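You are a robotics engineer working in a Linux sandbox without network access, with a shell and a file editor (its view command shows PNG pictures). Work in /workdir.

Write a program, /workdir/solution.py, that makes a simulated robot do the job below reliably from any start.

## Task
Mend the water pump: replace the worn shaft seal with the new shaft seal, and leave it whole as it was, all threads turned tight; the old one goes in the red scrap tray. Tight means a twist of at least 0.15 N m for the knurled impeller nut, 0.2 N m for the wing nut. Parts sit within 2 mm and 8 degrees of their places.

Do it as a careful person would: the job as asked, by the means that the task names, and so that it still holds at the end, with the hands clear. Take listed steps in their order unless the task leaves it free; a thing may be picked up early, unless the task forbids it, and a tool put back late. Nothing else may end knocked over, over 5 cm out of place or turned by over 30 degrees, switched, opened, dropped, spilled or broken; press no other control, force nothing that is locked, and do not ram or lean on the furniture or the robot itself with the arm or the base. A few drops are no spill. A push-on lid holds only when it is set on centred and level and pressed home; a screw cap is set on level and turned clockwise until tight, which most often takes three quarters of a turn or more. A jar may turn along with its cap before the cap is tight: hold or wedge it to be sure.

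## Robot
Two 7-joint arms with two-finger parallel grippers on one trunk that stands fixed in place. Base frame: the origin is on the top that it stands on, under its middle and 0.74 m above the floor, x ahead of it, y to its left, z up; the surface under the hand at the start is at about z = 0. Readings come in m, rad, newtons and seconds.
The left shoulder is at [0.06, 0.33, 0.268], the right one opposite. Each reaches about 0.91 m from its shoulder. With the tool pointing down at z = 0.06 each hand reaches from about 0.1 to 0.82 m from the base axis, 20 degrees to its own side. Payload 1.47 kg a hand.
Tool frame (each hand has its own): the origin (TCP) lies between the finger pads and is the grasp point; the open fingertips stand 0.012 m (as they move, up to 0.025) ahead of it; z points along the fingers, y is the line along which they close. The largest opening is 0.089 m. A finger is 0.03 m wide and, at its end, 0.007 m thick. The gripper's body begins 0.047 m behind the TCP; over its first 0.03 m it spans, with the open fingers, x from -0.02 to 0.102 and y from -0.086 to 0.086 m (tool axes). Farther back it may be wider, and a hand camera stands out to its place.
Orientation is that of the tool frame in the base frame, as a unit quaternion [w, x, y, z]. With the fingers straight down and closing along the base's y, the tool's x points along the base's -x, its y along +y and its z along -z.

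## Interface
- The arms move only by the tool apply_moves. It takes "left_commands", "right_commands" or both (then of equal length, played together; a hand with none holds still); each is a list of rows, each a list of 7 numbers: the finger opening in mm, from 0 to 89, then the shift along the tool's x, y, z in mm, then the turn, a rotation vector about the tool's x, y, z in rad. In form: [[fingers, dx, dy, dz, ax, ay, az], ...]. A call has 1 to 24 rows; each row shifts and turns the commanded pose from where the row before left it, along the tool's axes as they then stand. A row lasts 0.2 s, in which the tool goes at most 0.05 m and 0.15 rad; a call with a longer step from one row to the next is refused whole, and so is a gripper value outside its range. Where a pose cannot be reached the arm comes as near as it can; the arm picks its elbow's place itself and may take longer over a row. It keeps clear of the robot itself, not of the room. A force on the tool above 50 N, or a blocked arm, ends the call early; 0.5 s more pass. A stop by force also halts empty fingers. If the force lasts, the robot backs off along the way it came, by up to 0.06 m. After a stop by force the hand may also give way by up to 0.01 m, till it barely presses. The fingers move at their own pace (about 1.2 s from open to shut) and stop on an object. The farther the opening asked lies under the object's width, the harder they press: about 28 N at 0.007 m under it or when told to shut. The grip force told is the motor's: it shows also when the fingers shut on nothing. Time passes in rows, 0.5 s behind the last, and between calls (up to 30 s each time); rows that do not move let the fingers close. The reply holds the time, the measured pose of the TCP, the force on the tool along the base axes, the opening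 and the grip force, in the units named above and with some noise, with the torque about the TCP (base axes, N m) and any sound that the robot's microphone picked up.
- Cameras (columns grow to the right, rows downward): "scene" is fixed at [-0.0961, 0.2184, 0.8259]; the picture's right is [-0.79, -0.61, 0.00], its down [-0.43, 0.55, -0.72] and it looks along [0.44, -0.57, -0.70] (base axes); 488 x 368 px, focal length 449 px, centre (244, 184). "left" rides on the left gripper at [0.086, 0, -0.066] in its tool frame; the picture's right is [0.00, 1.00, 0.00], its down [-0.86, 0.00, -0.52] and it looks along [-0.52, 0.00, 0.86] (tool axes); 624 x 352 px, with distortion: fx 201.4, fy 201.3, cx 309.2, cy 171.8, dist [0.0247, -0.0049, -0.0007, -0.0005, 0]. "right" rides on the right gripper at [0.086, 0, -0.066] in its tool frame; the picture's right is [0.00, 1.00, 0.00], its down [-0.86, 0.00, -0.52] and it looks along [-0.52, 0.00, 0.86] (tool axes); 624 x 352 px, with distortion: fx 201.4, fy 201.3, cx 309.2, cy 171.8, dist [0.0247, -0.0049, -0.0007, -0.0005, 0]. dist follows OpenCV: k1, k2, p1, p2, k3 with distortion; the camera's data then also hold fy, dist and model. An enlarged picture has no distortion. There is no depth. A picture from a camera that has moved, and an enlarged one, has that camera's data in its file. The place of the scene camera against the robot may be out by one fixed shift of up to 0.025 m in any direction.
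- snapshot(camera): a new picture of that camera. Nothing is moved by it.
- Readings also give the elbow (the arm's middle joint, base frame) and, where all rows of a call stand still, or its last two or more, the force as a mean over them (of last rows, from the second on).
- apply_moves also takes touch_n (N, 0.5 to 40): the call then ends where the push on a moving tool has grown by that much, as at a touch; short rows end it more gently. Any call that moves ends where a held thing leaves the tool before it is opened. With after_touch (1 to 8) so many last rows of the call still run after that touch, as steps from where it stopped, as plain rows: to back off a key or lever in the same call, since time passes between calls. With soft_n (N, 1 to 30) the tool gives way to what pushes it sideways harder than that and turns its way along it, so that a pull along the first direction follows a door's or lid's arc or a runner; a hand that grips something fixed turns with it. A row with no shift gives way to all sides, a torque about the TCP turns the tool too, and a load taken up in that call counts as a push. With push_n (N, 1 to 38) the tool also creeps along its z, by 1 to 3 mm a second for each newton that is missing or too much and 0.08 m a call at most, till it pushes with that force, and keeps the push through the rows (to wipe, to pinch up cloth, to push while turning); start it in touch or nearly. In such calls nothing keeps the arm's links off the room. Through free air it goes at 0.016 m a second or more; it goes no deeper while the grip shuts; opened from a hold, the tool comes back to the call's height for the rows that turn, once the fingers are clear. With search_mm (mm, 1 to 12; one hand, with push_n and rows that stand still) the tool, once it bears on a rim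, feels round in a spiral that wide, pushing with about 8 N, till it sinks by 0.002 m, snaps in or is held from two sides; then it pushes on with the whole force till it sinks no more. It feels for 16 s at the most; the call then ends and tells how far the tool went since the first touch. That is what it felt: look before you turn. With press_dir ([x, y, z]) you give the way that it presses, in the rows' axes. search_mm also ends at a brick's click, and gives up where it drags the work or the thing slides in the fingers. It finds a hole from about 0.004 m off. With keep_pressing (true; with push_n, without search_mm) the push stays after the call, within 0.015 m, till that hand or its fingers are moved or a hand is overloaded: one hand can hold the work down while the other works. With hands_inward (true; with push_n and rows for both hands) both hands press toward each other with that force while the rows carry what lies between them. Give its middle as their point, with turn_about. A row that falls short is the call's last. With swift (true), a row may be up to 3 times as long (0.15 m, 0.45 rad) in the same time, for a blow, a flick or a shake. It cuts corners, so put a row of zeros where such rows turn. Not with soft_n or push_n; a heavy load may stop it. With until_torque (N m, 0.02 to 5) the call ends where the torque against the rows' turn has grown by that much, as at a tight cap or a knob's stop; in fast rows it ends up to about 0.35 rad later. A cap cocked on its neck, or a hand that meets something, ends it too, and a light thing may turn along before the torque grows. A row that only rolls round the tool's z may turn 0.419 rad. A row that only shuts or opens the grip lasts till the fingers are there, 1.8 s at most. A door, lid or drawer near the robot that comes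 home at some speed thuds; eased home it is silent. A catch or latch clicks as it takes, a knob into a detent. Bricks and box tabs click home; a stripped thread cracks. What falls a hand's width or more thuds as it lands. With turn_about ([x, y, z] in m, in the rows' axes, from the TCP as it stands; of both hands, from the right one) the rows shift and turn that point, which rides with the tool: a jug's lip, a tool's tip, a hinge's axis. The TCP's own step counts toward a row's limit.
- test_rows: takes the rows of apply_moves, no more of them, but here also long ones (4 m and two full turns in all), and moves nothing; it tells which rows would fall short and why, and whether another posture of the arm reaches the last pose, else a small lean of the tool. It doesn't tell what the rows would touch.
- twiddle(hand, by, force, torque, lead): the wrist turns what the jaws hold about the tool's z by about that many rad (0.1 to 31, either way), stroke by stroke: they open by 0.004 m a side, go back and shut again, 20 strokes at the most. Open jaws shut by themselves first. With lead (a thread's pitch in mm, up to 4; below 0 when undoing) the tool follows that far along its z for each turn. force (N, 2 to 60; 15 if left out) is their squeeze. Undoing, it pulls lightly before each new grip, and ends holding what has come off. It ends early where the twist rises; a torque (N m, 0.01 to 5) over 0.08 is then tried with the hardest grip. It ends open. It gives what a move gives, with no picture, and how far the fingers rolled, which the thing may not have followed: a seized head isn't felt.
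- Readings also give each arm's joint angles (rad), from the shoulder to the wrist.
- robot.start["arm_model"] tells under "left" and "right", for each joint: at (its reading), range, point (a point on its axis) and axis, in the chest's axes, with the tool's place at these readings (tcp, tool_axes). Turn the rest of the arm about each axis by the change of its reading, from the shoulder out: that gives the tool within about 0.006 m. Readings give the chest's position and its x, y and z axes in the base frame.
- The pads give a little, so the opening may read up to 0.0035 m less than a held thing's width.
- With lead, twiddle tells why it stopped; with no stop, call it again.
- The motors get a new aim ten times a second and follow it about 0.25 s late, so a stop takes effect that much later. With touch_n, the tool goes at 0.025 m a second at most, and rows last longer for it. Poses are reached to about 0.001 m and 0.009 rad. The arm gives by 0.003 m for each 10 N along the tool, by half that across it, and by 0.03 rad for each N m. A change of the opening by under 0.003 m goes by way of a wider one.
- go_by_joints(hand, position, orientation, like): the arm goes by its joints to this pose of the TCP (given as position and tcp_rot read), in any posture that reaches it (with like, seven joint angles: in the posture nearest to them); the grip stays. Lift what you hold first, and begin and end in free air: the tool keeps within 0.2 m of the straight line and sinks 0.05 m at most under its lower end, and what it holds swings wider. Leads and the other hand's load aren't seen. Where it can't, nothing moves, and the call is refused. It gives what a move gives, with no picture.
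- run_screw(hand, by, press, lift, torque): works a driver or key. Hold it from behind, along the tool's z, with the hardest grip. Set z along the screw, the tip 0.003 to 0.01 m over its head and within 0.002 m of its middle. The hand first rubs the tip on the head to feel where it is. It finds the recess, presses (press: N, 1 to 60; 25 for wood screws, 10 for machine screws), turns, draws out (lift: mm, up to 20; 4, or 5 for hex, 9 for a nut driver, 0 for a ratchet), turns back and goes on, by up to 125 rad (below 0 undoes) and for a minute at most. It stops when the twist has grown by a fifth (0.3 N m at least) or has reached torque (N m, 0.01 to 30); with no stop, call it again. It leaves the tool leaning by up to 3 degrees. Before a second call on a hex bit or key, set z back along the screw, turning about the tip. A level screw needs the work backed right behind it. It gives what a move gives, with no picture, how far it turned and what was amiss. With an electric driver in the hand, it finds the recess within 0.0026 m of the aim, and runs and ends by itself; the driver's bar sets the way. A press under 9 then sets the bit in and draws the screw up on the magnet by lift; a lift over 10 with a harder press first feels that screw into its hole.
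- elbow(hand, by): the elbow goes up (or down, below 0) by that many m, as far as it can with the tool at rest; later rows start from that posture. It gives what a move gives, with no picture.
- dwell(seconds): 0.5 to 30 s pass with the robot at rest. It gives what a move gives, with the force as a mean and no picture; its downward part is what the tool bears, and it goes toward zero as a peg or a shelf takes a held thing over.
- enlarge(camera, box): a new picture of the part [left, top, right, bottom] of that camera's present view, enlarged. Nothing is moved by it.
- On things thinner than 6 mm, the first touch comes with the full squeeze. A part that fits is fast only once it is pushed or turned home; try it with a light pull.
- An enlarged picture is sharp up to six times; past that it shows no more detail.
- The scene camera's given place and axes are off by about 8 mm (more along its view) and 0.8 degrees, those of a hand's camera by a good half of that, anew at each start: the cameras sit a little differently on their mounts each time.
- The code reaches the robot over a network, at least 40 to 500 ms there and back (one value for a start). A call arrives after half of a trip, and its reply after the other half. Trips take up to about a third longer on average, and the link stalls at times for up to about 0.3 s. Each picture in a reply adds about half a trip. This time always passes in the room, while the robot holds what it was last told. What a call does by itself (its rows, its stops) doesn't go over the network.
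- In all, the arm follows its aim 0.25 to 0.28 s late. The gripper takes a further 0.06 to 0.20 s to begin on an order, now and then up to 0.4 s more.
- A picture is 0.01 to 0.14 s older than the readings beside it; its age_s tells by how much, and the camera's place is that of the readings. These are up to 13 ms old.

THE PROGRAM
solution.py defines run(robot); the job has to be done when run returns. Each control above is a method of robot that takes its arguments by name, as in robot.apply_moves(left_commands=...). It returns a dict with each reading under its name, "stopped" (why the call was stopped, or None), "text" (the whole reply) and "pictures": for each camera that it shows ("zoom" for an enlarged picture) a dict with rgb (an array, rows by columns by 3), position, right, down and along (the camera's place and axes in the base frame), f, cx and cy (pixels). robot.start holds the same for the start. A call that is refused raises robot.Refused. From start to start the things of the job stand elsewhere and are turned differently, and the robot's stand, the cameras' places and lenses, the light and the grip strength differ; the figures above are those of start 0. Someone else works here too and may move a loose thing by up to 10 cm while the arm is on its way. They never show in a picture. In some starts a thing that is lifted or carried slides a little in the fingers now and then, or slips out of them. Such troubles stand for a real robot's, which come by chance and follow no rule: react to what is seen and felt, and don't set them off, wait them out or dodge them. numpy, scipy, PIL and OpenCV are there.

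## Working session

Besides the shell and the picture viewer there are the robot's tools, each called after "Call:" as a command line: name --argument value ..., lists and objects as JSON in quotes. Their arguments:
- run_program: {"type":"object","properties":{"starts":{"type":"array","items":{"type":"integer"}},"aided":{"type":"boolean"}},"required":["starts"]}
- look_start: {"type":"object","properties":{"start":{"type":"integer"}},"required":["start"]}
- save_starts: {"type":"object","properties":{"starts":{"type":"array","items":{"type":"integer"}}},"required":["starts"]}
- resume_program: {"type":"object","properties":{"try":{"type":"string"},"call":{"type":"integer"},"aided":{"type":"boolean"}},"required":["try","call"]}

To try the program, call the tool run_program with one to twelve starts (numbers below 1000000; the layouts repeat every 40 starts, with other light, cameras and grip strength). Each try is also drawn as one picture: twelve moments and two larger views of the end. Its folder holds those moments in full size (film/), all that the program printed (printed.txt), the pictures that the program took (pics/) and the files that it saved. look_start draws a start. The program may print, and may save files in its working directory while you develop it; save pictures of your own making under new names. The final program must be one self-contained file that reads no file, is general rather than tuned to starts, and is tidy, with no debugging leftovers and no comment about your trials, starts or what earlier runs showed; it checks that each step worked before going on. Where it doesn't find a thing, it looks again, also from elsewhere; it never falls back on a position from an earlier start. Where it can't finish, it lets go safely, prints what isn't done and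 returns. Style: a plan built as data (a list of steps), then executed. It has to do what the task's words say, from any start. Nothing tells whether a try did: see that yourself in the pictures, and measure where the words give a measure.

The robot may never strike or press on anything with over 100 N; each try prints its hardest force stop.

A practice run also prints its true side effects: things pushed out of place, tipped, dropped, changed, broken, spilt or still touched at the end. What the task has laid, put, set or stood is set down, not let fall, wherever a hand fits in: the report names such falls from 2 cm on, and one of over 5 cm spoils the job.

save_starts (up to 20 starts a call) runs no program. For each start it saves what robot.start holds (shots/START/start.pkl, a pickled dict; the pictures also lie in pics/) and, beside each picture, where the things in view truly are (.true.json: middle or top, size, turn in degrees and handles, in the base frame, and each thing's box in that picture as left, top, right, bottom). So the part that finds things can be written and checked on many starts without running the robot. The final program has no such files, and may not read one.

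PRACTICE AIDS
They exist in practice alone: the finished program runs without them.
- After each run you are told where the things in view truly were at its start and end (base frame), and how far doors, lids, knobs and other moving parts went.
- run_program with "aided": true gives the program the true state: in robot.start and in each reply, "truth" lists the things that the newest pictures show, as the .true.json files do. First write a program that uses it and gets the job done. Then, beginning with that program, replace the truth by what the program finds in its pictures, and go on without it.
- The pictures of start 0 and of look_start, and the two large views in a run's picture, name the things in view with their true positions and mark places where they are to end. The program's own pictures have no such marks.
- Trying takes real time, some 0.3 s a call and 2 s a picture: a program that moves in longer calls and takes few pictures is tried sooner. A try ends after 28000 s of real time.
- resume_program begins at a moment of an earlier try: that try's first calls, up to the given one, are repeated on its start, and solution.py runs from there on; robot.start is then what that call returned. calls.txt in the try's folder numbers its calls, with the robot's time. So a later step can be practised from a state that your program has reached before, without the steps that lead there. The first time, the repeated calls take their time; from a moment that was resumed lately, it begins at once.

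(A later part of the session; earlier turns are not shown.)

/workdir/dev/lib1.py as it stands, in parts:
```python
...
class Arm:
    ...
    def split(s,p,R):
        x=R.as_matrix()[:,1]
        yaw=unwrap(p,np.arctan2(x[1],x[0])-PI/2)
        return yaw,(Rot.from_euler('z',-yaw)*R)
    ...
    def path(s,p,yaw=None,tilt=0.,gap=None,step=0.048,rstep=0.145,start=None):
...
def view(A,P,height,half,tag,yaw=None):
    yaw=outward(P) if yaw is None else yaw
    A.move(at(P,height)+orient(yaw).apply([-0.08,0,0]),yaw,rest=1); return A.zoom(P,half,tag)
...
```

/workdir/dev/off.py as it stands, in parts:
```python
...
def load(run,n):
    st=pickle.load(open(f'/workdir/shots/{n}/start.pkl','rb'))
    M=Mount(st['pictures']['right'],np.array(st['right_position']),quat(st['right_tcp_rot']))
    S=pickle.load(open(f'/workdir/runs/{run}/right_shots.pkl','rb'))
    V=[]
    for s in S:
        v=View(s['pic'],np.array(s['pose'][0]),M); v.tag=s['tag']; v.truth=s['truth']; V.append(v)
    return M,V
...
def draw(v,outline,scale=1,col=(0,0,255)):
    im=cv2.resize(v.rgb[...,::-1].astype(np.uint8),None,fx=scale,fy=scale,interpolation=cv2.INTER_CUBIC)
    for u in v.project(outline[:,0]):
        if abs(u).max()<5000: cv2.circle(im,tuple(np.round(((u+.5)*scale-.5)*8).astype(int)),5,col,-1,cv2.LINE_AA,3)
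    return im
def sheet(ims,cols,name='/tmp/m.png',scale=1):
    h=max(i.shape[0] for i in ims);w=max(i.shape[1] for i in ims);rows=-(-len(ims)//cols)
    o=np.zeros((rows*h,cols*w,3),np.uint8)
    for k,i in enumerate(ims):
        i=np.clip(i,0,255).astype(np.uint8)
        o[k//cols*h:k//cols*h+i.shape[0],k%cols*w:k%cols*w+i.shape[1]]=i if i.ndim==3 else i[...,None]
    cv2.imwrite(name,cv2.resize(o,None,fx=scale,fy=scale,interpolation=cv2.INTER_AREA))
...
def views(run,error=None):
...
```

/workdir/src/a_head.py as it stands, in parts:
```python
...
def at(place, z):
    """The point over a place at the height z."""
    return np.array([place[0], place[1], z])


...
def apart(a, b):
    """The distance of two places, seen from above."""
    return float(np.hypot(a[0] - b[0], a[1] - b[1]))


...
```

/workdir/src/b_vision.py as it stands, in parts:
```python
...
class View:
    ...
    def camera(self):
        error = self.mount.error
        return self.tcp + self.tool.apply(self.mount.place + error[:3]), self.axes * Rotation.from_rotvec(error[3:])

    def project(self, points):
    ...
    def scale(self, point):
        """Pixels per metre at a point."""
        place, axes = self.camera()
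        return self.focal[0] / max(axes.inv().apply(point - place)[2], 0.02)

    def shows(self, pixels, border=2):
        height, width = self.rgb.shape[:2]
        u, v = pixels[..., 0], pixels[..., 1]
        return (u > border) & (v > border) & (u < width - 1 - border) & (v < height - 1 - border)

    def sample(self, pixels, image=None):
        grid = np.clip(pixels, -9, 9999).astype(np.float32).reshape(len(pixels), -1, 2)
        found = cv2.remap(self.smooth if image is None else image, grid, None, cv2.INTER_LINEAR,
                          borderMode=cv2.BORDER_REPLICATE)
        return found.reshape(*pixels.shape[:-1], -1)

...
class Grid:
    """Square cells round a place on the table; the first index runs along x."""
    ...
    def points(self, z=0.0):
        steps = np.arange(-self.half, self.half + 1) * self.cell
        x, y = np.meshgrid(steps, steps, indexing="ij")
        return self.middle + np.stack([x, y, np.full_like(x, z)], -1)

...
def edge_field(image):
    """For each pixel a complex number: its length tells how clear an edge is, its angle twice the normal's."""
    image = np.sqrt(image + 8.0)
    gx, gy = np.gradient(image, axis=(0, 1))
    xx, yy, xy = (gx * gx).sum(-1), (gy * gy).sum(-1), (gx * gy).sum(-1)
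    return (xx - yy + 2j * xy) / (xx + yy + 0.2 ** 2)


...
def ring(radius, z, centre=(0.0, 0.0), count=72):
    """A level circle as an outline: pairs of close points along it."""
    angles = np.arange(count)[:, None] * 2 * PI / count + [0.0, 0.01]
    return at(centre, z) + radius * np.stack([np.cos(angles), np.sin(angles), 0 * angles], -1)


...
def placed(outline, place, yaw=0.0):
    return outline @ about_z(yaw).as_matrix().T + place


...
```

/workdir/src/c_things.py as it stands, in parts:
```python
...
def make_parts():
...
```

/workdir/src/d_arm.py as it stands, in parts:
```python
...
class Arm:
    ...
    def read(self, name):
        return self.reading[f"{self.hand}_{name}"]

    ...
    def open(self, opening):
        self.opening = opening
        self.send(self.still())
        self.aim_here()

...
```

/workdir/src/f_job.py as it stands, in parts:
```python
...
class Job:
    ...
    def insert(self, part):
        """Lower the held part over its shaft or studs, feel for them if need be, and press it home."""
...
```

View /tmp/m.png

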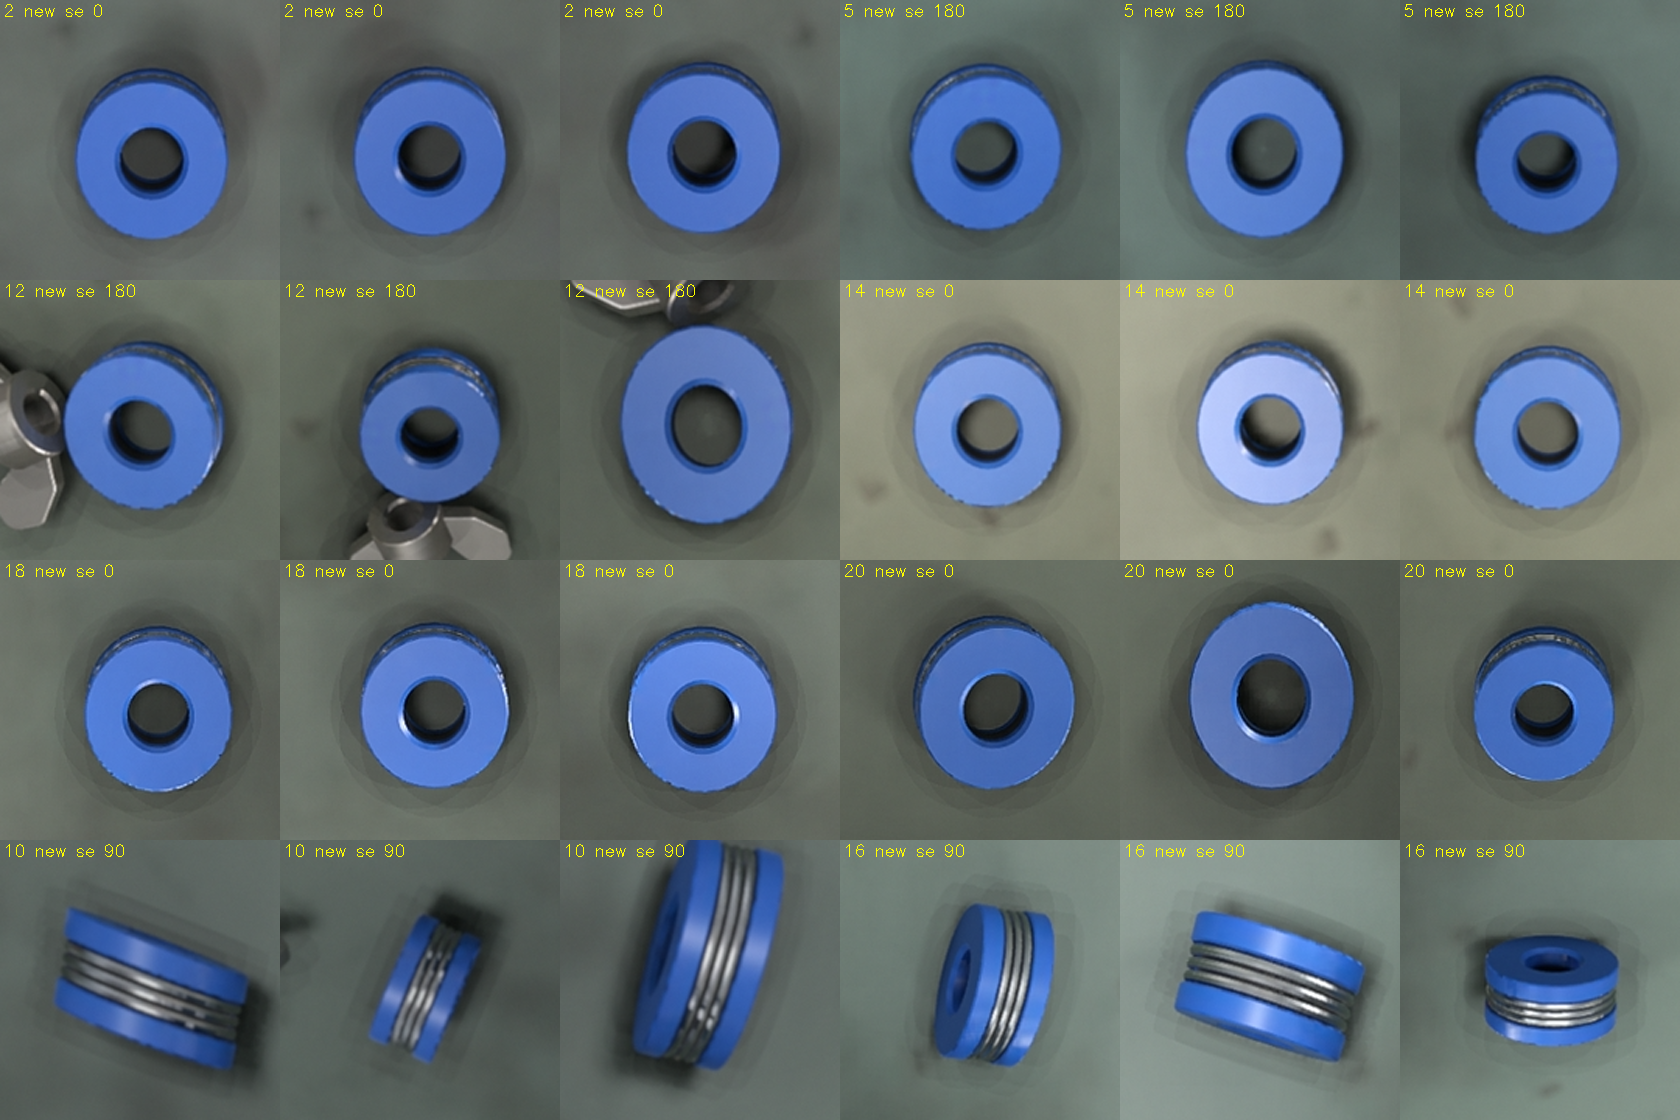

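```bash
cd /workdir
cat > dev/t12.py <<'E'
exec(open('/workdir/dev/off.py').read())
def samples():
    for s in (2,5,10,11,12,14,16,18,19,20):
        M,V=views(f'022_start{s}')
        for r in pickle.load(open(f'/workdir/runs/022_start{s}/drops.pkl','rb')):
            t=r['true']
            if t and not (s==10 and 'wing' in r['name']):
                r['s']=s; r['wide']=V[r['first']:r['first']+6:2]; r['close']=V[r['first']+1:r['first']+6:2]
                # truth at time of the pictures
                yield r
if __name__=='__main__':
    S=list(samples()); P=make_parts()
    def chroma(rgb):
        r,g,b=np.moveaxis(np.log(rgb+6.0),-1,0); return np.stack([g-(r+b)/2,b-r,(r+g+b)/3],-1)
    for r in S:
        p=P[r['name']]; c=np.array(r['true']['centre']); v=r['close'][0]
        if r['true']['tilt'] not in (0,180): continue
        rad,z=p.rims[0]; face=0.8*rad if p.marks is None else 0.7*p.rims[-1][0]
        if p.flat: face=.005
        col=chroma(v.sample(v.project(ring(face,z-p.height/2)[:,0]+c)))
        w=r['wide'][0]; 
        pump=chroma(w.sample(w.project(placed(np.array([[x,y,.01] for x in(-.055,.055) for y in (-.055,.055)]),r['pump'],r['pump_yaw']))))
        print(r['s'],r['name'][:12].ljust(12),np.median(col,0),'mat',np.median(chroma(w.rgb).reshape(-1,3),0),'pump',np.median(pump,0))
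E
python3 dev/t12.py | sort -k2,3 -s
```

```text
2 cover        [0.01 0.6  4.8 ] mat [0.06 0.01 4.66] pump [0.01 0.66 4.02]
14 cover        [0.02 0.37 5.1 ] mat [ 0.07 -0.12  4.85] pump [0.08 0.69 4.39]
19 cover        [0.02 0.46 4.65] mat [ 0.07 -0.08  4.58] pump [0.04 0.62 4.17]
11 cover        [0.03 0.45 4.57] mat [ 0.1  -0.14  4.54] pump [0.09 0.71 3.7 ]
16 cover        [0.03 0.55 4.99] mat [0.08 0.04 4.68] pump [0.04 0.37 4.03]
18 cover        [0.03 0.6  4.85] mat [ 0.07 -0.03  4.68] pump [0.02 0.57 4.78]
5 cover        [0.04 0.69 4.82] mat [0.1  0.09 4.73] pump [0.05 0.77 4.02]
12 cover        [0.04 0.65 4.77] mat [ 0.08 -0.04  4.68] pump [0.   0.35 4.82]
2 first wing n [-0.02 -0.04  5.4 ] mat [0.05 0.01 4.69] pump [0.1  0.76 3.89]
5 first wing n [0.01 0.04 5.25] mat [0.09 0.08 4.77] pump [0.07 0.78 4.48]
11 first wing n [ 0.01 -0.11  5.05] mat [ 0.1  -0.13  4.51] pump [0.05 0.51 4.6 ]
14 first wing n [ 0.  -0.1  5.5] mat [ 0.08 -0.11  4.88] pump [0.03 0.44 5.04]
16 first wing n [0.   0.   5.29] mat [0.07 0.04 4.96] pump [0.04 0.68 4.78]
19 first wing n [-0.01 -0.02  5.23] mat [ 0.07 -0.08  4.67] pump [0.03 0.64 4.3 ]
20 first wing n [-0.   -0.07  4.98] mat [ 0.08 -0.05  4.66] pump [0.03 0.62 4.67]
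2 impeller     [ 0.33 -1.16  4.68] mat [0.06 0.01 4.66] pump [0.01 0.68 4.77]
5 impeller     [ 0.35 -1.05  5.02] mat [0.09 0.08 4.74] pump [0.09 0.09 4.57]
16 impeller     [ 0.34 -1.11  4.92] mat [0.08 0.04 4.89] pump [0.05 0.69 5.04]
18 impeller     [ 0.35 -1.19  4.72] mat [ 0.07 -0.03  4.75] pump [0.03 0.64 4.83]
2 knurled nut  [-0.03  0.02  5.06] mat [0.06 0.01 4.57] pump [0.01 0.68 4.68]
5 knurled nut  [0.01 0.08 5.2 ] mat [0.1  0.09 4.64] pump [0.09 0.84 4.09]
11 knurled nut  [ 0.   -0.05  4.92] mat [ 0.1  -0.14  4.54] pump [0.05 0.47 4.48]
12 knurled nut  [-0.01 -0.02  5.09] mat [ 0.08 -0.05  4.65] pump [0.04 0.59 4.75]
14 knurled nut  [-0.01 -0.06  5.25] mat [ 0.08 -0.13  4.88] pump [0.04 0.49 5.05]
16 knurled nut  [-0.    0.04  5.24] mat [0.08 0.04 4.84] pump [0.05 0.69 4.99]
2 new seal     [-0.08  0.93  4.85] mat [0.05 0.02 4.58] pump [-0.01  0.54  4.6 ]
5 new seal     [-0.04  0.98  4.84] mat [0.1  0.09 4.69] pump [0.03 0.57 4.72]
12 new seal     [-0.06  0.85  4.89] mat [ 0.08 -0.06  4.59] pump [0.06 0.71 4.5 ]
14 new seal     [-0.06  0.61  5.11] mat [ 0.07 -0.13  4.85] pump [0.03 0.3  4.58]
18 new seal     [-0.06  0.91  4.89] mat [ 0.07 -0.03  4.73] pump [0.02 0.56 5.01]
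20 new seal     [-0.06  0.89  4.79] mat [ 0.08 -0.06  4.64] pump [0.06 0.72 4.52]
5 second wing  [0.01 0.04 5.01] mat [0.09 0.08 4.68] pump [0.06 0.73 4.77]
14 second wing  [-0.   -0.11  5.44] mat [ 0.07 -0.13  4.81] pump [0.07 0.61 4.82]
16 second wing  [0.   0.01 5.46] mat [0.08 0.04 4.8 ] pump [0.03 0.6  4.96]
18 second wing  [-0.01 -0.06  5.32] mat [ 0.07 -0.03  4.68] pump [0.04 0.71 4.47]
19 second wing  [-0.01 -0.01  5.21] mat [ 0.07 -0.06  4.49] pump [0.01 0.45 4.69]
20 second wing  [-0.   -0.1   5.13] mat [ 0.07 -0.06  4.74] pump [0.03 0.6  4.83]
2 worn seal    [-0.06 -0.53  4.43] mat [0.05 0.01 4.62] pump [0.   0.7  4.19]
14 worn seal    [-0.04 -0.71  4.53] mat [ 0.08 -0.13  4.73] pump [0.05 0.51 4.91]
18 worn seal    [-0.05 -0.57  4.69] mat [ 0.07 -0.02  4.66] pump [0.01 0.57 4.73]
19 worn seal    [-0.05 -0.71  4.68] mat [ 0.07 -0.07  4.78] pump [0.02 0.6  4.29]
```

```bash
cd /workdir; cat > dev/t13.py <<'E'
exec(open('/workdir/dev/t12.py').read().split("if __name__")[0])
HUE={'wing':(0.0,-0.02),'knurled':(0.0,0.0),'cover':(0.03,0.55),'impeller':(0.34,-1.13),'worn':(-0.05,-0.62),'new':(-0.06,0.88)}
def hue(p): return next(v for k,v in HUE.items() if k in p.name)
def tones(image):
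    red, green, blue = np.moveaxis(np.log(image + 6.0), -1, 0)
    return np.stack([green - (red + blue) / 2, blue - red, (red + green + blue) / 3], -1)
def likeness(view, part, middle):
    size=part.radius*view.scale(middle)
    h=np.array(hue(part))
    like=np.exp(-0.5*(((tones(view.smooth)[...,:2]-h)/([0.04,0.15]+0.2*np.abs(h)))**2).sum(-1))
    sharp=cv2.GaussianBlur(np.abs(edge_field(view.smooth)),(0,0),0.2*size)
    cue=(like*np.minimum(sharp/0.15,1)).astype(np.float32)
    return np.maximum(cv2.GaussianBlur(cue,(0,0),0.55*size)-0.8*cv2.GaussianBlur(cue,(0,0),1.3*size),0)
def candidates(views, part, middle, reach=0.14, count=6):
    grid=Grid(middle,reach,0.003)
    pts=np.stack([grid.points(z) for z in np.arange(0.006,0.145,0.004)])
    cues=[]
    for v in views:
        px=v.project(pts); cues.append(v.sample(px,likeness(v,part,middle))[...,0]*v.shows(px))
    score=np.sqrt(np.array(cues)).mean(0)
    peaks=np.argwhere((score==ndimage.maximum_filter(score,(9,7,7)))&(score>0.1))
    peaks=sorted(map(tuple,peaks),key=lambda i:-score[i])[:count]
    return [(pts[i],score[i]) for i in peaks]
if __name__=='__main__':
  P=make_parts()
  for r in samples():
    p=P[r['name']]; c=np.array(r['true']['centre']); t=time.time()
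    C=candidates(r['wide'],p,r['last'],count=12)
    d=[np.linalg.norm(q-c) for q,_ in C]; k=int(np.argmin(d)) if d else -1
    print(r['s'],r['name'][:12].ljust(12),r['true']['tilt'],'z%.0f'%(c[2]*1e3),'off%.0f'%(apart(c,r['last'])*1e3),'rank',k,'err',(C[k][0]-c)*1e3,'score %.2f'%C[k][1],'top',np.array([s for _,s in C[:4]]),'%.1fs'%(time.time()-t))
E
python3 dev/t13.py | sort -k2,3 -s
```

```text
2 cover        0 z20 off2 rank 0 err [ -3.8   0.  -14. ] score 0.49 top [0.49 0.36 0.13] 0.7s
5 cover        0 z20 off3 rank 0 err [  3.   2. -14.] score 0.56 top [0.56 0.29 0.23 0.22] 0.8s
11 cover        0 z20 off13 rank 0 err [  2.1  -3.  -14. ] score 0.50 top [0.5  0.29 0.24] 0.6s
12 cover        0 z20 off24 rank 0 err [  0.   3. -14.] score 0.55 top [0.55 0.38] 0.5s
14 cover        0 z20 off2 rank 0 err [ 0.9 -2.  -6. ] score 0.47 top [0.47 0.35 0.26 0.1 ] 0.6s
16 cover        0 z20 off5 rank 0 err [ -1.1   0.9 -14. ] score 0.54 top [0.54 0.25 0.23 0.11] 0.5s
18 cover        0 z20 off3 rank 0 err [  0.    1.8 -14. ] score 0.55 top [0.55 0.38 0.11] 0.6s
19 cover        0 z20 off1 rank 0 err [ -0.7  -2.1 -14. ] score 0.53 top [0.53 0.33 0.24] 0.6s
2 first wing n 0 z10 off3 rank 0 err [1.2 1.  0. ] score 0.61 top [0.61 0.59 0.58 0.57] 3.5s
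5 first wing n 0 z10 off1 rank 2 err [ 0. -1.  0.] score 0.50 top [0.6  0.57 0.5  0.37] 1.0s
11 first wing n 0 z10 off4 rank 2 err [ 0.1 -2.  -4. ] score 0.49 top [0.54 0.51 0.49 0.4 ] 0.3s
12 first wing n 90 z7 off21 rank 1 err [ 2. -0. -1.] score 0.61 top [0.71 0.61 0.33 0.33] 0.3s
14 first wing n 0 z10 off3 rank 4 err [-0.1 -0.  -4. ] score 0.54 top [0.59 0.59 0.55 0.55] 0.3s
16 first wing n 0 z10 off0 rank 5 err [-0.1 -0.1  0. ] score 0.55 top [0.6  0.59 0.58 0.57] 0.3s
18 first wing n 115 z6 off88 rank 2 err [-4.06  0.01  8.  ] score 0.60 top [0.66 0.61 0.6  0.59] 0.3s
19 first wing n 0 z10 off0 rank 1 err [0.3 2.9 0. ] score 0.56 top [0.62 0.56 0.46 0.45] 0.3s
20 first wing n 0 z10 off0 rank 7 err [-3.06  0.33  4.  ] score 0.49 top [0.68 0.65 0.65 0.64] 0.3s
2 impeller     0 z96 off4 rank 0 err [ -3.32  -5.45 -38.  ] score 0.71 top [0.71 0.19 0.14] 0.4s
5 impeller     0 z8 off2 rank 0 err [-1. -8. -2.] score 0.68 top [0.68 0.1 ] 0.4s
16 impeller     0 z96 off1 rank 0 err [ -5.66 -10.35 -14.  ] score 0.71 top [0.71 0.17 0.12] 0.4s
18 impeller     0 z96 off3 rank 0 err [ -1.63  -0.06 -26.  ] score 0.71 top [0.71 0.18] 0.4s
19 impeller     177 z9 off165 rank 0 err [-1.77 -2.76  1.  ] score 0.69 top [0.69 0.37] 0.4s
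11 impeller     26 z116 off6 rank 0 err [ 0.67 16.93  6.  ] score 0.60 top [0.6  0.21 0.2 ] 0.4s
2 knurled nut  0 z116 off0 rank 0 err [-0.19  0.35 -2.  ] score 0.67 top [0.67 0.6  0.55 0.48] 0.3s
5 knurled nut  0 z6 off7 rank 0 err [2. 1. 8.] score 0.68 top [0.68 0.63 0.62 0.61] 0.3s
11 knurled nut  180 z100 off10 rank 0 err [ 3.91 -1.09  6.  ] score 0.64 top [0.64 0.63 0.54 0.52] 0.3s
12 knurled nut  180 z100 off21 rank 0 err [-0.13  3.86 -6.  ] score 0.67 top [0.67 0.63 0.55 0.54] 0.2s
14 knurled nut  0 z108 off3 rank 0 err [-4.13 -1.1   2.  ] score 0.64 top [0.64 0.62 0.53 0.53] 0.3s
16 knurled nut  180 z100 off19 rank 0 err [ 3.05 -4.25 -2.  ] score 0.66 top [0.66 0.62 0.52 0.5 ] 0.2s
19 knurled nut  90 z105 off11 rank 0 err [ 0.75 -0.87  5.  ] score 0.74 top [0.74 0.62 0.54 0.53] 0.3s
2 new seal     0 z6 off5 rank 0 err [ 1.2 -1.   0. ] score 0.65 top [0.65 0.42 0.42 0.39] 0.2s
5 new seal     180 z6 off27 rank 0 err [-2. -1.  0.] score 0.65 top [0.65 0.31 0.27 0.26] 0.2s
10 new seal     90 z13 off109 rank 0 err [-0.06  1.85 -7.  ] score 0.50 top [0.5  0.38 0.38 0.35] 0.4s
11 new seal     90 z89 off6 rank 0 err [2.29 1.22 1.  ] score 0.49 top [0.49 0.25 0.18 0.17] 0.2s
12 new seal     180 z6 off59 rank 0 err [ 5. -2. 16.] score 0.64 top [0.64 0.3  0.29 0.25] 0.2s
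14 new seal     0 z6 off3 rank 0 err [-1.1 -0.  12. ] score 0.51 top [0.51 0.25 0.22 0.21] 0.3s
16 new seal     90 z13 off79 rank 0 err [ 0.9 -1.1 -3. ] score 0.52 top [0.52 0.33 0.3  0.29] 0.3s
18 new seal     0 z6 off2 rank 0 err [-1.  -1.2  0. ] score 0.65 top [0.65 0.36 0.33 0.3 ] 0.3s
20 new seal     0 z6 off42 rank 0 err [ 0.1 -0.8  0. ] score 0.63 top [0.63 0.3  0.27 0.24] 0.3s
2 second wing  115 z6 off32 rank 1 err [-1.82 -4.35  0.  ] score 0.58 top [0.69 0.58 0.57 0.56] 0.7s
5 second wing  0 z10 off3 rank 5 err [-0.73 -0.42  0.  ] score 0.51 top [0.62 0.61 0.6  0.6 ] 0.3s
11 second wing  73 z9 off60 rank 3 err [-5.39  2.56 13.  ] score 0.48 top [0.72 0.59 0.57 0.48] 0.3s
12 second wing  90 z117 off23 rank 2 err [ 3.29 -3.29  5.  ] score 0.62 top [0.72 0.68 0.62 0.61] 0.3s
14 second wing  0 z10 off1 rank 1 err [ 0.9 -0.   0. ] score 0.53 top [0.65 0.53 0.4  0.38] 0.3s
16 second wing  0 z10 off1 rank 1 err [-0.1 -1.1  0. ] score 0.56 top [0.63 0.56 0.52 0.4 ] 0.3s
18 second wing  0 z10 off2 rank 3 err [-1.  -1.2 -4. ] score 0.56 top [0.67 0.57 0.57 0.56] 0.2s
19 second wing  0 z10 off2 rank 1 err [-0.7 -3.1 -4. ] score 0.61 top [0.66 0.61 0.54 0.5 ] 0.3s
20 second wing  0 z126 off2 rank 5 err [-1.53 -0.38  0.  ] score 0.62 top [0.71 0.67 0.65 0.63] 0.4s
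2 worn seal    0 z6 off3 rank 0 err [ 0.2 -0.   0. ] score 0.61 top [0.61 0.34 0.3  0.28] 0.3s
5 worn seal    90 z12 off43 rank 0 err [ 0.56 -2.62  2.  ] score 0.61 top [0.61 0.31 0.27 0.24] 0.2s
14 worn seal    0 z82 off1 rank 3 err [-25.04  -7.92  12.  ] score 0.43 top [0.59 0.5  0.45 0.43] 0.3s
18 worn seal    0 z6 off2 rank 0 err [-1.   1.8  0. ] score 0.65 top [0.65 0.3  0.3  0.3 ] 0.3s
19 worn seal    0 z6 off25 rank 0 err [-0.7  0.9  0. ] score 0.67 top [0.67 0.36 0.35 0.25] 0.2s
```

```bash
cd /workdir; cat > dev/t14.py <<'E'
exec(open('/workdir/dev/t13.py').read().split("if __name__")[0])
def shape_of(part):
    """edges, and the two faces that meet at each"""
    edges,faces=[],[]
    def add(radius,z,up,wall,count=24):
        e=ring(radius,z,count=count); out=e[:,0]*[1,1,0]/radius; top=np.tile([0,0,up],(count,1))
        edges.append(e); faces.append(np.stack([top if up else out,out if wall else top],1))
    body=part.rims[0][1]
    small=part.radius<0.02
    for k,(radius,z) in enumerate(part.rims):
        outer=k==0 or not small and k==len(part.rims)-1 and part.marks is not None
        add(radius,z,1,outer,24 if k==0 else 12)
        if small: add(radius,body-z,-1,outer,24 if k==0 else 12)
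    if 'impeller' in part.name: add(.0239,.006,1,False); add(.033,.006,1,True)
    if part.marks is not None:
        m=part.marks[::3]; edges.append(m); faces.append(np.tile([[0,1,0],[0,-1,0]],(len(m),1,1)))
    return np.concatenate(edges)-[0,0,part.height/2],np.concatenate(faces)
class EdgeMap:
    def __init__(s,view,point,blur):
        s.view=view; s.step=max(blur*view.scale(point),0.7)
        image=cv2.resize(cv2.GaussianBlur(view.rgb,(0,0),s.step),None,fx=1/s.step,fy=1/s.step,interpolation=cv2.INTER_LINEAR)
        e=edge_field(image); s.field=np.stack([e.real,e.imag],-1).astype(np.float32)
def pose_match(view,shape,places,turns,blur):
    edges,faces=shape
    outline=(edges.reshape(-1,3)@turns.transpose(0,2,1)+places[:,None]).reshape(len(places),-1,2,3)
    toward=np.einsum('pji,pj->pi',turns,view.camera()[0]-places)
    visible=(np.einsum('nki,pi->pnk',faces,toward)>0).any(-1)
    m=EdgeMap(view,places.mean(0),blur)
    px=view.project(outline); along=px[...,1,:]-px[...,0,:]
    t=along[...,1]*1j+along[...,0]; t/=np.abs(t)+1e-12
    n=(t.imag+1j*-t.real); wanted=(n.imag+1j*n.real)**2
    found=view.sample((px[...,0,:]+.5)/m.step-.5,m.field)
    return (((found[...,0]*wanted.real+found[...,1]*wanted.imag)*view.shows(px[...,0,:])*visible).sum(-1)/np.maximum(visible.sum(-1),len(edges)*0.4))
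def fit_pose(views,part,place,reach,N=6000,start=None,rounds=((1.0,.0014),(.5,.0012),(.35,.001),(.2,.0007),(.12,.0005),(.06,.0004))):
    rng=np.random.default_rng(0); shape=shape_of(part)
    places=place+rng.normal(0,reach,(N,3))*[1,1,2]; places[:,2]=np.maximum(places[:,2],0.006)
    turns=Rotation.random(N,random_state=1)
    for k,(spread,blur) in enumerate(rounds):
        if k:
            pick=np.repeat(order[:max(len(order)//25,30)][:100],20)[:1500]
            places=places[pick]+rng.normal(0,0.004*spread,(len(pick),3))*[1,1,1.5]
            turns=Rotation.from_rotvec(rng.normal(0,0.35*spread,(len(pick),3)))*turns[pick]
        score=np.mean([pose_match(v,shape,places,turns.as_matrix(),blur) for v in views],0)
        order=np.argsort(-score)
    return places[order[0]],turns[int(order[0])],score[order[0]]
if __name__=='__main__':
  P=make_parts()
  for r in samples():
    p=P[r['name']]; c=np.array(r['true']['centre']); t=time.time()
    if len(sys.argv)>1 and sys.argv[1] not in p.name: continue
    C=candidates(r['wide'],p,r['last'],count=8)
    d=[np.linalg.norm(q-c) for q,_ in C]; k=int(np.argmin(d))
    out=[]
    for views_ in (r['wide'],r['close']):
        q,R,s=fit_pose(views_,p,C[k][0],max(.003,p.radius/7)); a=R.apply([0,0,1]); w=R.apply([1,0,0])
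        out.append('err %s tilt %3.0f roll %3.0f s %.2f'%(np.round((q-c)*1e3).astype(int),np.degrees(np.arccos(a[2])),np.degrees(np.arcsin(w[2])),s))
    j=0 if k else 1
    f=fit_pose(r['wide'],p,C[j][0],.003)[2] if len(C)>1 else 0
    print(r['s'],r['name'][:12].ljust(12),r['true']['tilt'],' | '.join(out),'false %.2f'%f,'%.1fs'%(time.time()-t),flush=True)
E
(OMP_NUM_THREADS=1 python3 dev/t14.py wing > /tmp/a.txt &  OMP_NUM_THREADS=1 python3 dev/t14.py seal > /tmp/b.txt; OMP_NUM_THREADS=1 python3 dev/t14.py knurl >> /tmp/b.txt; wait); cat /tmp/a.txt /tmp/b.txt
```

```text
Traceback (most recent call last):
  File "/workdir/dev/t14.py", line 1, in <module>
    exec(open('/workdir/dev/t13.py').read().split("if __name__")[0])
    ~~~~^^^^^^^^^^^^^^^^^^^^^^^^^^^^^^^^^^^^^^^^^^^^^^^^^^^^^^^^^^^^
  File "<string>", line 1
    exec(open('/workdir/dev/t12.py').read().split("
                                                  ^
SyntaxError: unterminated string literal (detected at line 1)
Traceback (most recent call last):
  File "/workdir/dev/t14.py", line 1, in <module>
    exec(open('/workdir/dev/t13.py').read().split("if __name__")[0])
    ~~~~^^^^^^^^^^^^^^^^^^^^^^^^^^^^^^^^^^^^^^^^^^^^^^^^^^^^^^^^^^^^
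  File "<string>", line 1
    exec(open('/workdir/dev/t12.py').read().split("
                                                  ^
SyntaxError: unterminated string literal (detected at line 1)
Traceback (most recent call last):
  File "/workdir/dev/t14.py", line 1, in <module>
    exec(open('/workdir/dev/t13.py').read().split("if __name__")[0])
    ~~~~^^^^^^^^^^^^^^^^^^^^^^^^^^^^^^^^^^^^^^^^^^^^^^^^^^^^^^^^^^^^
  File "<string>", line 1
    exec(open('/workdir/dev/t12.py').read().split("
                                                  ^
SyntaxError: unterminated string literal (detected at line 1)
```

```bash
cd /workdir; sed -i '1s/.*/from t12 import */' dev/t13.py; sed -i '1s/.*/from t13 import */' dev/t14.py
(OMP_NUM_THREADS=1 python3 dev/t14.py wing > /tmp/a.txt &  OMP_NUM_THREADS=1 python3 dev/t14.py seal > /tmp/b.txt; OMP_NUM_THREADS=1 python3 dev/t14.py knurl >> /tmp/b.txt; wait); cat /tmp/a.txt /tmp/b.txt
```

```text
2 first wing n 0 err [0 0 1] tilt  10 roll -10 s 0.47 | err [0 0 0] tilt  10 roll   6 s 0.47 false 0.38 19.7s
2 second wing  115 err [0 0 1] tilt 115 roll  -4 s 0.53 | err [0 0 1] tilt 113 roll  -5 s 0.54 false 0.46 10.8s
5 first wing n 0 err [-1  0  0] tilt   5 roll   5 s 0.50 | err [-1  0  1] tilt   9 roll   9 s 0.50 false 0.43 14.2s
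5 second wing  0 err [ 0 -1  0] tilt  16 roll   2 s 0.46 | err [ 0 -1  1] tilt   6 roll   0 s 0.49 false 0.39 12.0s
11 first wing n 0 err [0 0 0] tilt   9 roll  -9 s 0.52 | err [ 0 -1  0] tilt  12 roll  12 s 0.53 false 0.27 11.5s
11 second wing  73 err [-2 -1 -1] tilt  93 roll -12 s 0.35 | err [-2  0 -3] tilt  94 roll -22 s 0.40 false 0.47 15.5s
12 first wing n 90 err [ 1 -1  1] tilt  95 roll  -0 s 0.68 | err [ 1 -1  1] tilt  96 roll   6 s 0.72 false 0.40 6.8s
12 second wing  90 err [ 0 -1  1] tilt  85 roll -13 s 0.54 | err [0 0 2] tilt  87 roll -13 s 0.57 false 0.46 5.7s
14 first wing n 0 err [ 0  1 -1] tilt   6 roll   6 s 0.52 | err [1 1 0] tilt   8 roll  -8 s 0.55 false 0.32 14.2s
14 second wing  0 err [1 1 2] tilt  13 roll  13 s 0.46 | err [1 1 0] tilt   3 roll   3 s 0.51 false 0.43 11.8s
16 first wing n 0 err [ 1  0 -3] tilt   5 roll   5 s 0.47 | err [ 1  0 -1] tilt   2 roll  -2 s 0.56 false 0.30 6.1s
16 second wing  0 err [1 0 0] tilt   8 roll   8 s 0.51 | err [ 0  0 -1] tilt   2 roll   2 s 0.58 false 0.25 5.5s
18 first wing n 115 err [0 0 2] tilt 114 roll  -3 s 0.58 | err [0 0 3] tilt 111 roll  -4 s 0.57 false 0.38 6.2s
18 second wing  0 err [ 0  0 -2] tilt   1 roll   1 s 0.56 | err [0 0 0] tilt   2 roll  -2 s 0.58 false 0.35 5.4s
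19 first wing n 0 err [0 0 1] tilt  10 roll  -7 s 0.42 | err [-1  0 -1] tilt  17 roll  -6 s 0.41 false 0.42 5.8s
19 second wing  0 err [0 1 2] tilt  10 roll  10 s 0.48 | err [-1  0  1] tilt   8 roll  -3 s 0.51 false 0.27 5.3s
20 first wing n 0 err [-1  0  1] tilt   9 roll   1 s 0.40 | err [-1  0 -2] tilt   5 roll  -3 s 0.42 false 0.40 5.8s
20 second wing  0 err [0 0 1] tilt   3 roll   3 s 0.59 | err [-1  0  0] tilt   0 roll   0 s 0.61 false 0.49 6.1s
2 worn seal    0 err [0 0 1] tilt 177 roll   3 s 0.80 | err [0 0 2] tilt   2 roll  -1 s 0.85 false 0.38 16.4s
2 new seal     0 err [-1  0  1] tilt 175 roll   0 s 0.95 | err [0 0 1] tilt   1 roll   0 s 0.96 false 0.51 7.3s
5 worn seal    90 err [ 5 -5 -2] tilt 100 roll   1 s 0.46 | err [-1 -4  6] tilt  73 roll  72 s 0.47 false 0.45 9.6s
5 new seal     180 err [-1  0  2] tilt 177 roll   1 s 0.94 | err [ 0 -1  1] tilt 179 roll   0 s 0.95 false 0.59 10.0s
10 new seal     90 err [ 1 -2  0] tilt  90 roll  78 s 0.71 | err [ 1 -1 -2] tilt  92 roll  78 s 0.77 false 0.40 3.6s
11 new seal     90 err [0 0 0] tilt  90 roll  33 s 0.66 | err [ 0 -1 -1] tilt  89 roll -49 s 0.67 false 0.55 4.3s
12 new seal     180 err [0 0 1] tilt 177 roll   2 s 0.92 | err [0 0 0] tilt 179 roll  -1 s 0.95 false 0.55 3.9s
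14 worn seal    0 err [-34  -6   1] tilt 110 roll  70 s 0.51 | err [-23 -14  28] tilt  74 roll  -4 s 0.45 false 0.60 6.6s
14 new seal     0 err [ 0  0 -1] tilt 179 roll   0 s 0.93 | err [ 0  0 -1] tilt 179 roll  -0 s 0.94 false 0.54 9.0s
16 new seal     90 err [0 1 1] tilt  90 roll -48 s 0.76 | err [0 0 0] tilt  92 roll -77 s 0.82 false 0.58 3.9s
18 worn seal    0 err [-1 -1 -1] tilt   4 roll   2 s 0.84 | err [0 0 0] tilt 178 roll   1 s 0.90 false 0.47 4.1s
18 new seal     0 err [ 0 -1  0] tilt   3 roll  -2 s 0.93 | err [0 0 0] tilt   1 roll   1 s 0.95 false 0.51 4.1s
19 worn seal    0 err [-1 -1  1] tilt   1 roll   1 s 0.85 | err [-1  0  1] tilt 179 roll   1 s 0.86 false 0.46 3.8s
20 new seal     0 err [ 0 -1 -2] tilt   4 roll  -4 s 0.93 | err [ 0 -1 -2] tilt 178 roll   0 s 0.96 false 0.52 11.1s
2 knurled nut  0 err [0 0 0] tilt 178 roll  -1 s 0.90 | err [ 0  0 -1] tilt   2 roll   2 s 0.91 false 0.56 10.9s
5 knurled nut  0 err [-1 -1  3] tilt  11 roll  10 s 0.95 | err [ 0 -1  0] tilt 166 roll -14 s 0.95 false 0.42 6.1s
11 knurled nut  180 err [0 0 0] tilt   2 roll  -2 s 0.94 | err [0 0 0] tilt   1 roll   0 s 0.94 false 0.50 7.3s
12 knurled nut  180 err [0 0 1] tilt   3 roll   1 s 0.94 | err [0 1 1] tilt 179 roll  -1 s 0.92 false 0.46 3.9s
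14 knurled nut  0 err [0 0 0] tilt   2 roll  -2 s 0.90 | err [ 0  0 -1] tilt 178 roll   2 s 0.90 false 0.51 4.7s
16 knurled nut  180 err [ 0 -1  0] tilt 174 roll   6 s 0.92 | err [0 0 0] tilt   3 roll  -3 s 0.91 false 0.53 3.2s
19 knurled nut  90 err [ 0 -2  2] tilt  97 roll  83 s 0.59 | err [0 0 0] tilt  92 roll  56 s 0.66 false 0.50 3.7s
```

```bash
cd /workdir; cat > /tmp/t.py <<'E'
import sys; sys.path.insert(0,'/workdir/dev')
from t14 import *
P=make_parts(); ims=[]
for r in samples():
    p=P[r['name']]; c=np.array(r['true']['centre'])
    if not p.flat or (r['s'],r['name'][0]) not in ((12,'f'),(18,'f'),(20,'f'),(11,'s')): continue
    q,R,s=fit_pose(r['close'],p,c,.001); e,f=shape_of(p)
    o=e@R.as_matrix().T+q
    for v in r['close']:
        im=draw(v,o,3); u=(v.project(q)*3).astype(int); 
        ims.append(im[max(u[1]-225,0):u[1]+225,max(u[0]-225,0):u[0]+225])
sheet(ims,4)
E
python3 /tmp/t.py
```

```text
(no output)
```

View /tmp/m.png

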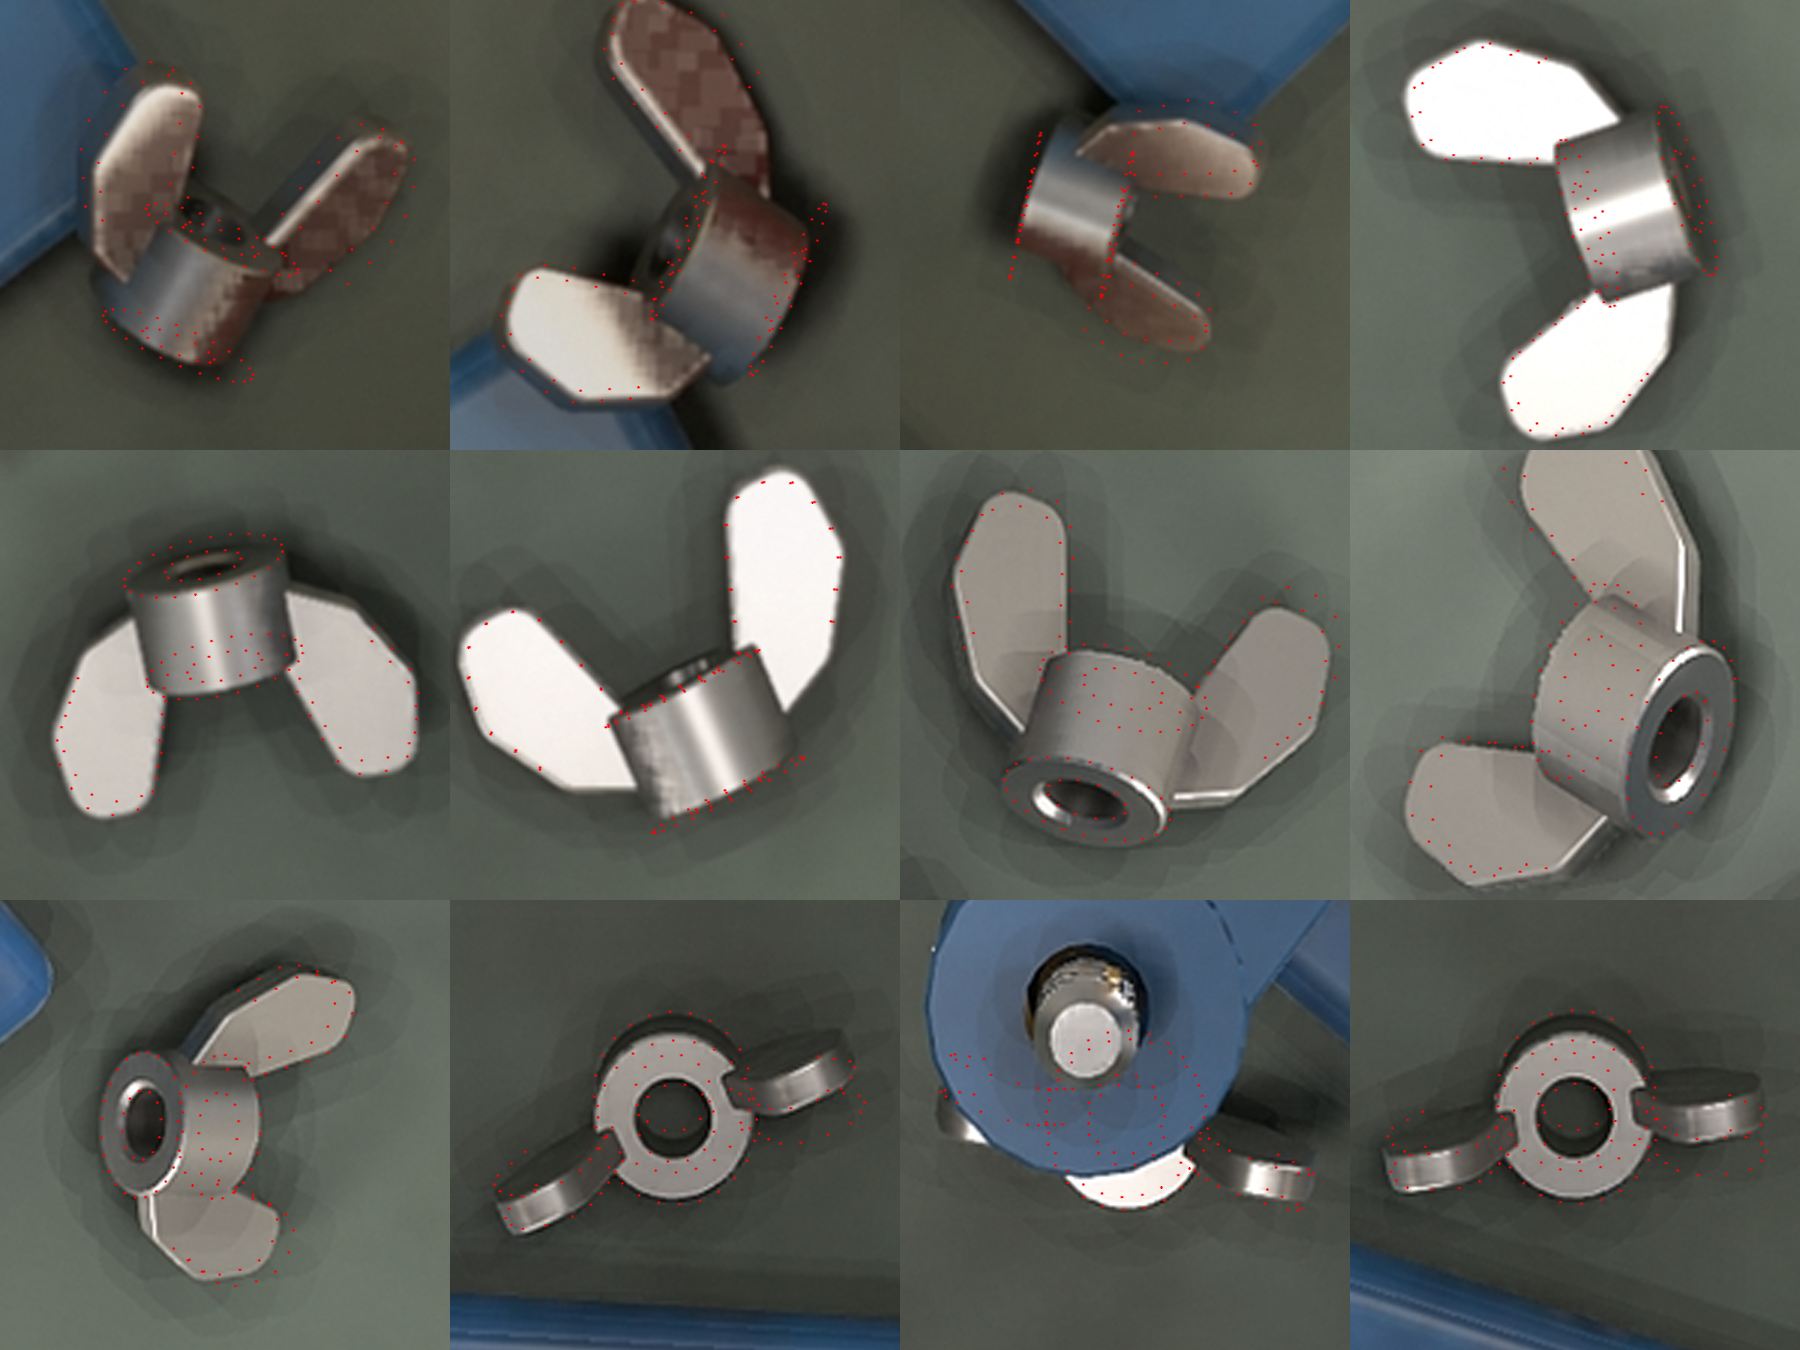

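```bash
cd /workdir; cat > /tmp/t.py <<'E'
import sys; sys.path.insert(0,'/workdir/dev')
from t14 import *
P=make_parts(); ims=[]
for r in samples():
    p=P[r['name']]; c=np.array(r['true']['centre'])
    if not p.flat or (r['s'],r['name'][0]) not in ((12,'f'),): continue
    q,R,s=fit_pose(r['close'],p,c,.001); a=R.apply([0,0,1]); a[2]=0; a/=np.linalg.norm(a); u=np.cross(a,[0,0,1])
    for v in r['close']:
      for z in (.0085,):
        U,Z=np.meshgrid(np.arange(-20,20,.07),np.arange(14,-14,-.07))
        pts=at(q,z)+U[...,None]*u/1000+Z[...,None]*a/1000
        im=v.sample(v.project(pts),v.rgb)[...,::-1].astype(np.uint8).copy()
        for k in range(-20,21,2):
            x=int((k+20)/.07); im[:,min(x,im.shape[1]-1)]=(0,0,255) if k%10==0 else (0,160,0)
        for k in range(-14,15,2):
            y=int((14-k)/.07); im[min(y,im.shape[0]-1)]=(0,0,255) if k%10==0 else (0,160,0)
        ims.append(im)
sheet(ims,3)
E
python3 /tmp/t.py
```

```text
(no output)
```

View /tmp/m.png

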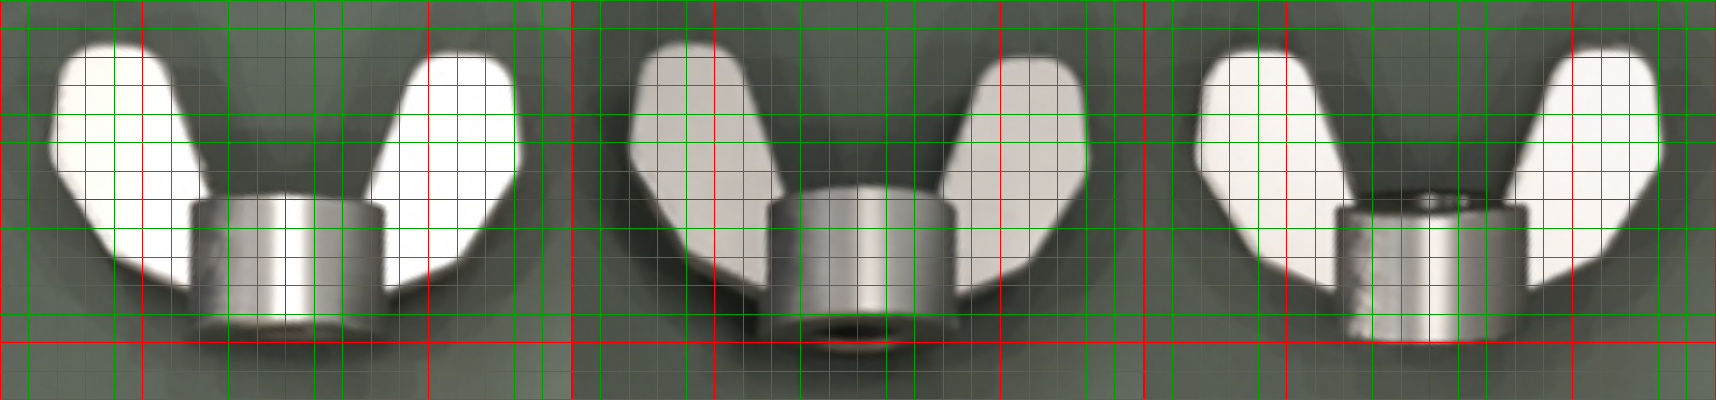

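```bash
cd /workdir; cp -r src /tmp/src_021; cat runs/02[12]_start*/log.txt | grep " tint " | sed 's/.*tint //; s/ match.*//' | awk '{v=$NF; $NF=""; n[$0]++; if(!($0 in lo)||v<lo[$0])lo[$0]=v; if(!($0 in hi)||v>hi[$0])hi[$0]=v} END{for(k in n) print k,n[k],lo[k],hi[k]}'; cat dev/t10.py | head -30; cat dev/t7.py | head -40
```

```text
impeller  57 -0.58 -0.44
second wing nut  59 -0.13 0.06
new seal  81 0.19 0.54
worn seal  37 -0.38 -0.21
knurled nut  60 -0.13 0.05
cover  82 -0.05 0.34
first wing nut  57 -0.24 0.05
exec(open('/workdir/dev/off.py').read())
M,V=views('020_start3'); parts=make_parts(); ims=[]
for k,name,near in((21,'impeller',(.2029,-.0701,.088)),(35,'impeller',(.2029,-.0701,.088)),(24,'impeller',(.2761,.2282,0)),(25,'worn seal',(.2029,-.0701,.076)),(19,'knurled nut',(.2029,-.0701,.104)),(32,'new seal',(.2029,-.0701,.076))):
    v=V[k];p=parts[name];near=np.array(near)
    foot,s=best_place(v,p.rims,near,.005)
    print(k,name,(foot-near)*1000,s.round(2),np.array([outline_match(v,placed(ring(*r),foot)) for r in p.rims]),colour_fits(v,p,foot))
    ims.append(draw(v,placed(outline_of(p.rims),foot),1,(0,255,0)))
sheet(ims,2)
exec(open('/workdir/dev/off.py').read())
ims=[];cal={}
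for n in SET:
    t0=time.time()
    M,V=load(f'019_start{n}',n); P=np.array(true(V[0],'pump cover')[0]['centre']); P[2]=0
    c=likely_places(V[0],raised(COVER_RIMS,COVER_SEAT),(0.28,-0.15),0.35,1)[0]
    cv=[v for v in V if v.tag=='cal']
    ax,yaw=fit_mount(cv,M,c); ax,yaw,q=refine_mount(cv+[v for v in V if v.tag=='stud'],M,ax,yaw); cal[n]=M.error
    T=[t for v in V for t in true(v,'scrap tray')][0]
    R=[see_tray(v,P,0.4) for v in V[:4]+V[-2:]]
    print(n,'tray',[(round(apart(r[0],T['centre'])*1000),round(np.degrees(nearest(r[1]-np.radians(T['yaw']),0,PI)))) if r else None for r in R],round(time.time()-t0))
    print('   ',[(r is not None and (round(apart(r,P)*1000,1))) for r in [see_pump(v,True,ax,0.01) for v in cv]],np.degrees(see_pump_yaw(cv[1:4],True,ax)))
    B=Bench([np.array([.06,-.33,0]),np.array([.06,.33,0])]); B.pump,B.pump_yaw=ax,yaw; B.tray,B.tray_yaw=[r for r in R if r][0]
    N=B.parts['new seal']; N.state='table'; N.place=at([t for v in V for t in true(v,'new shaft seal')][0]['centre'],0)
    B.chart(V[:4])
    for p in list(B.parts.values())[:5]:
        p.place=next(B.free_places(p),None)
        if p.place is None: print('no place',p.name)
        else: p.state='table'
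    H=B.heights(B.grid.points(),0.0)
    im=np.stack([B.bare*80.,np.sqrt(H/.3)*255,(H>0)*120.],-1)
    ims.append(im[::-1,::-1][30:260,10:290])
pickle.dump(cal,open('/tmp/cal3.pkl','wb'))
sheet(ims,4,scale=1.3)
```

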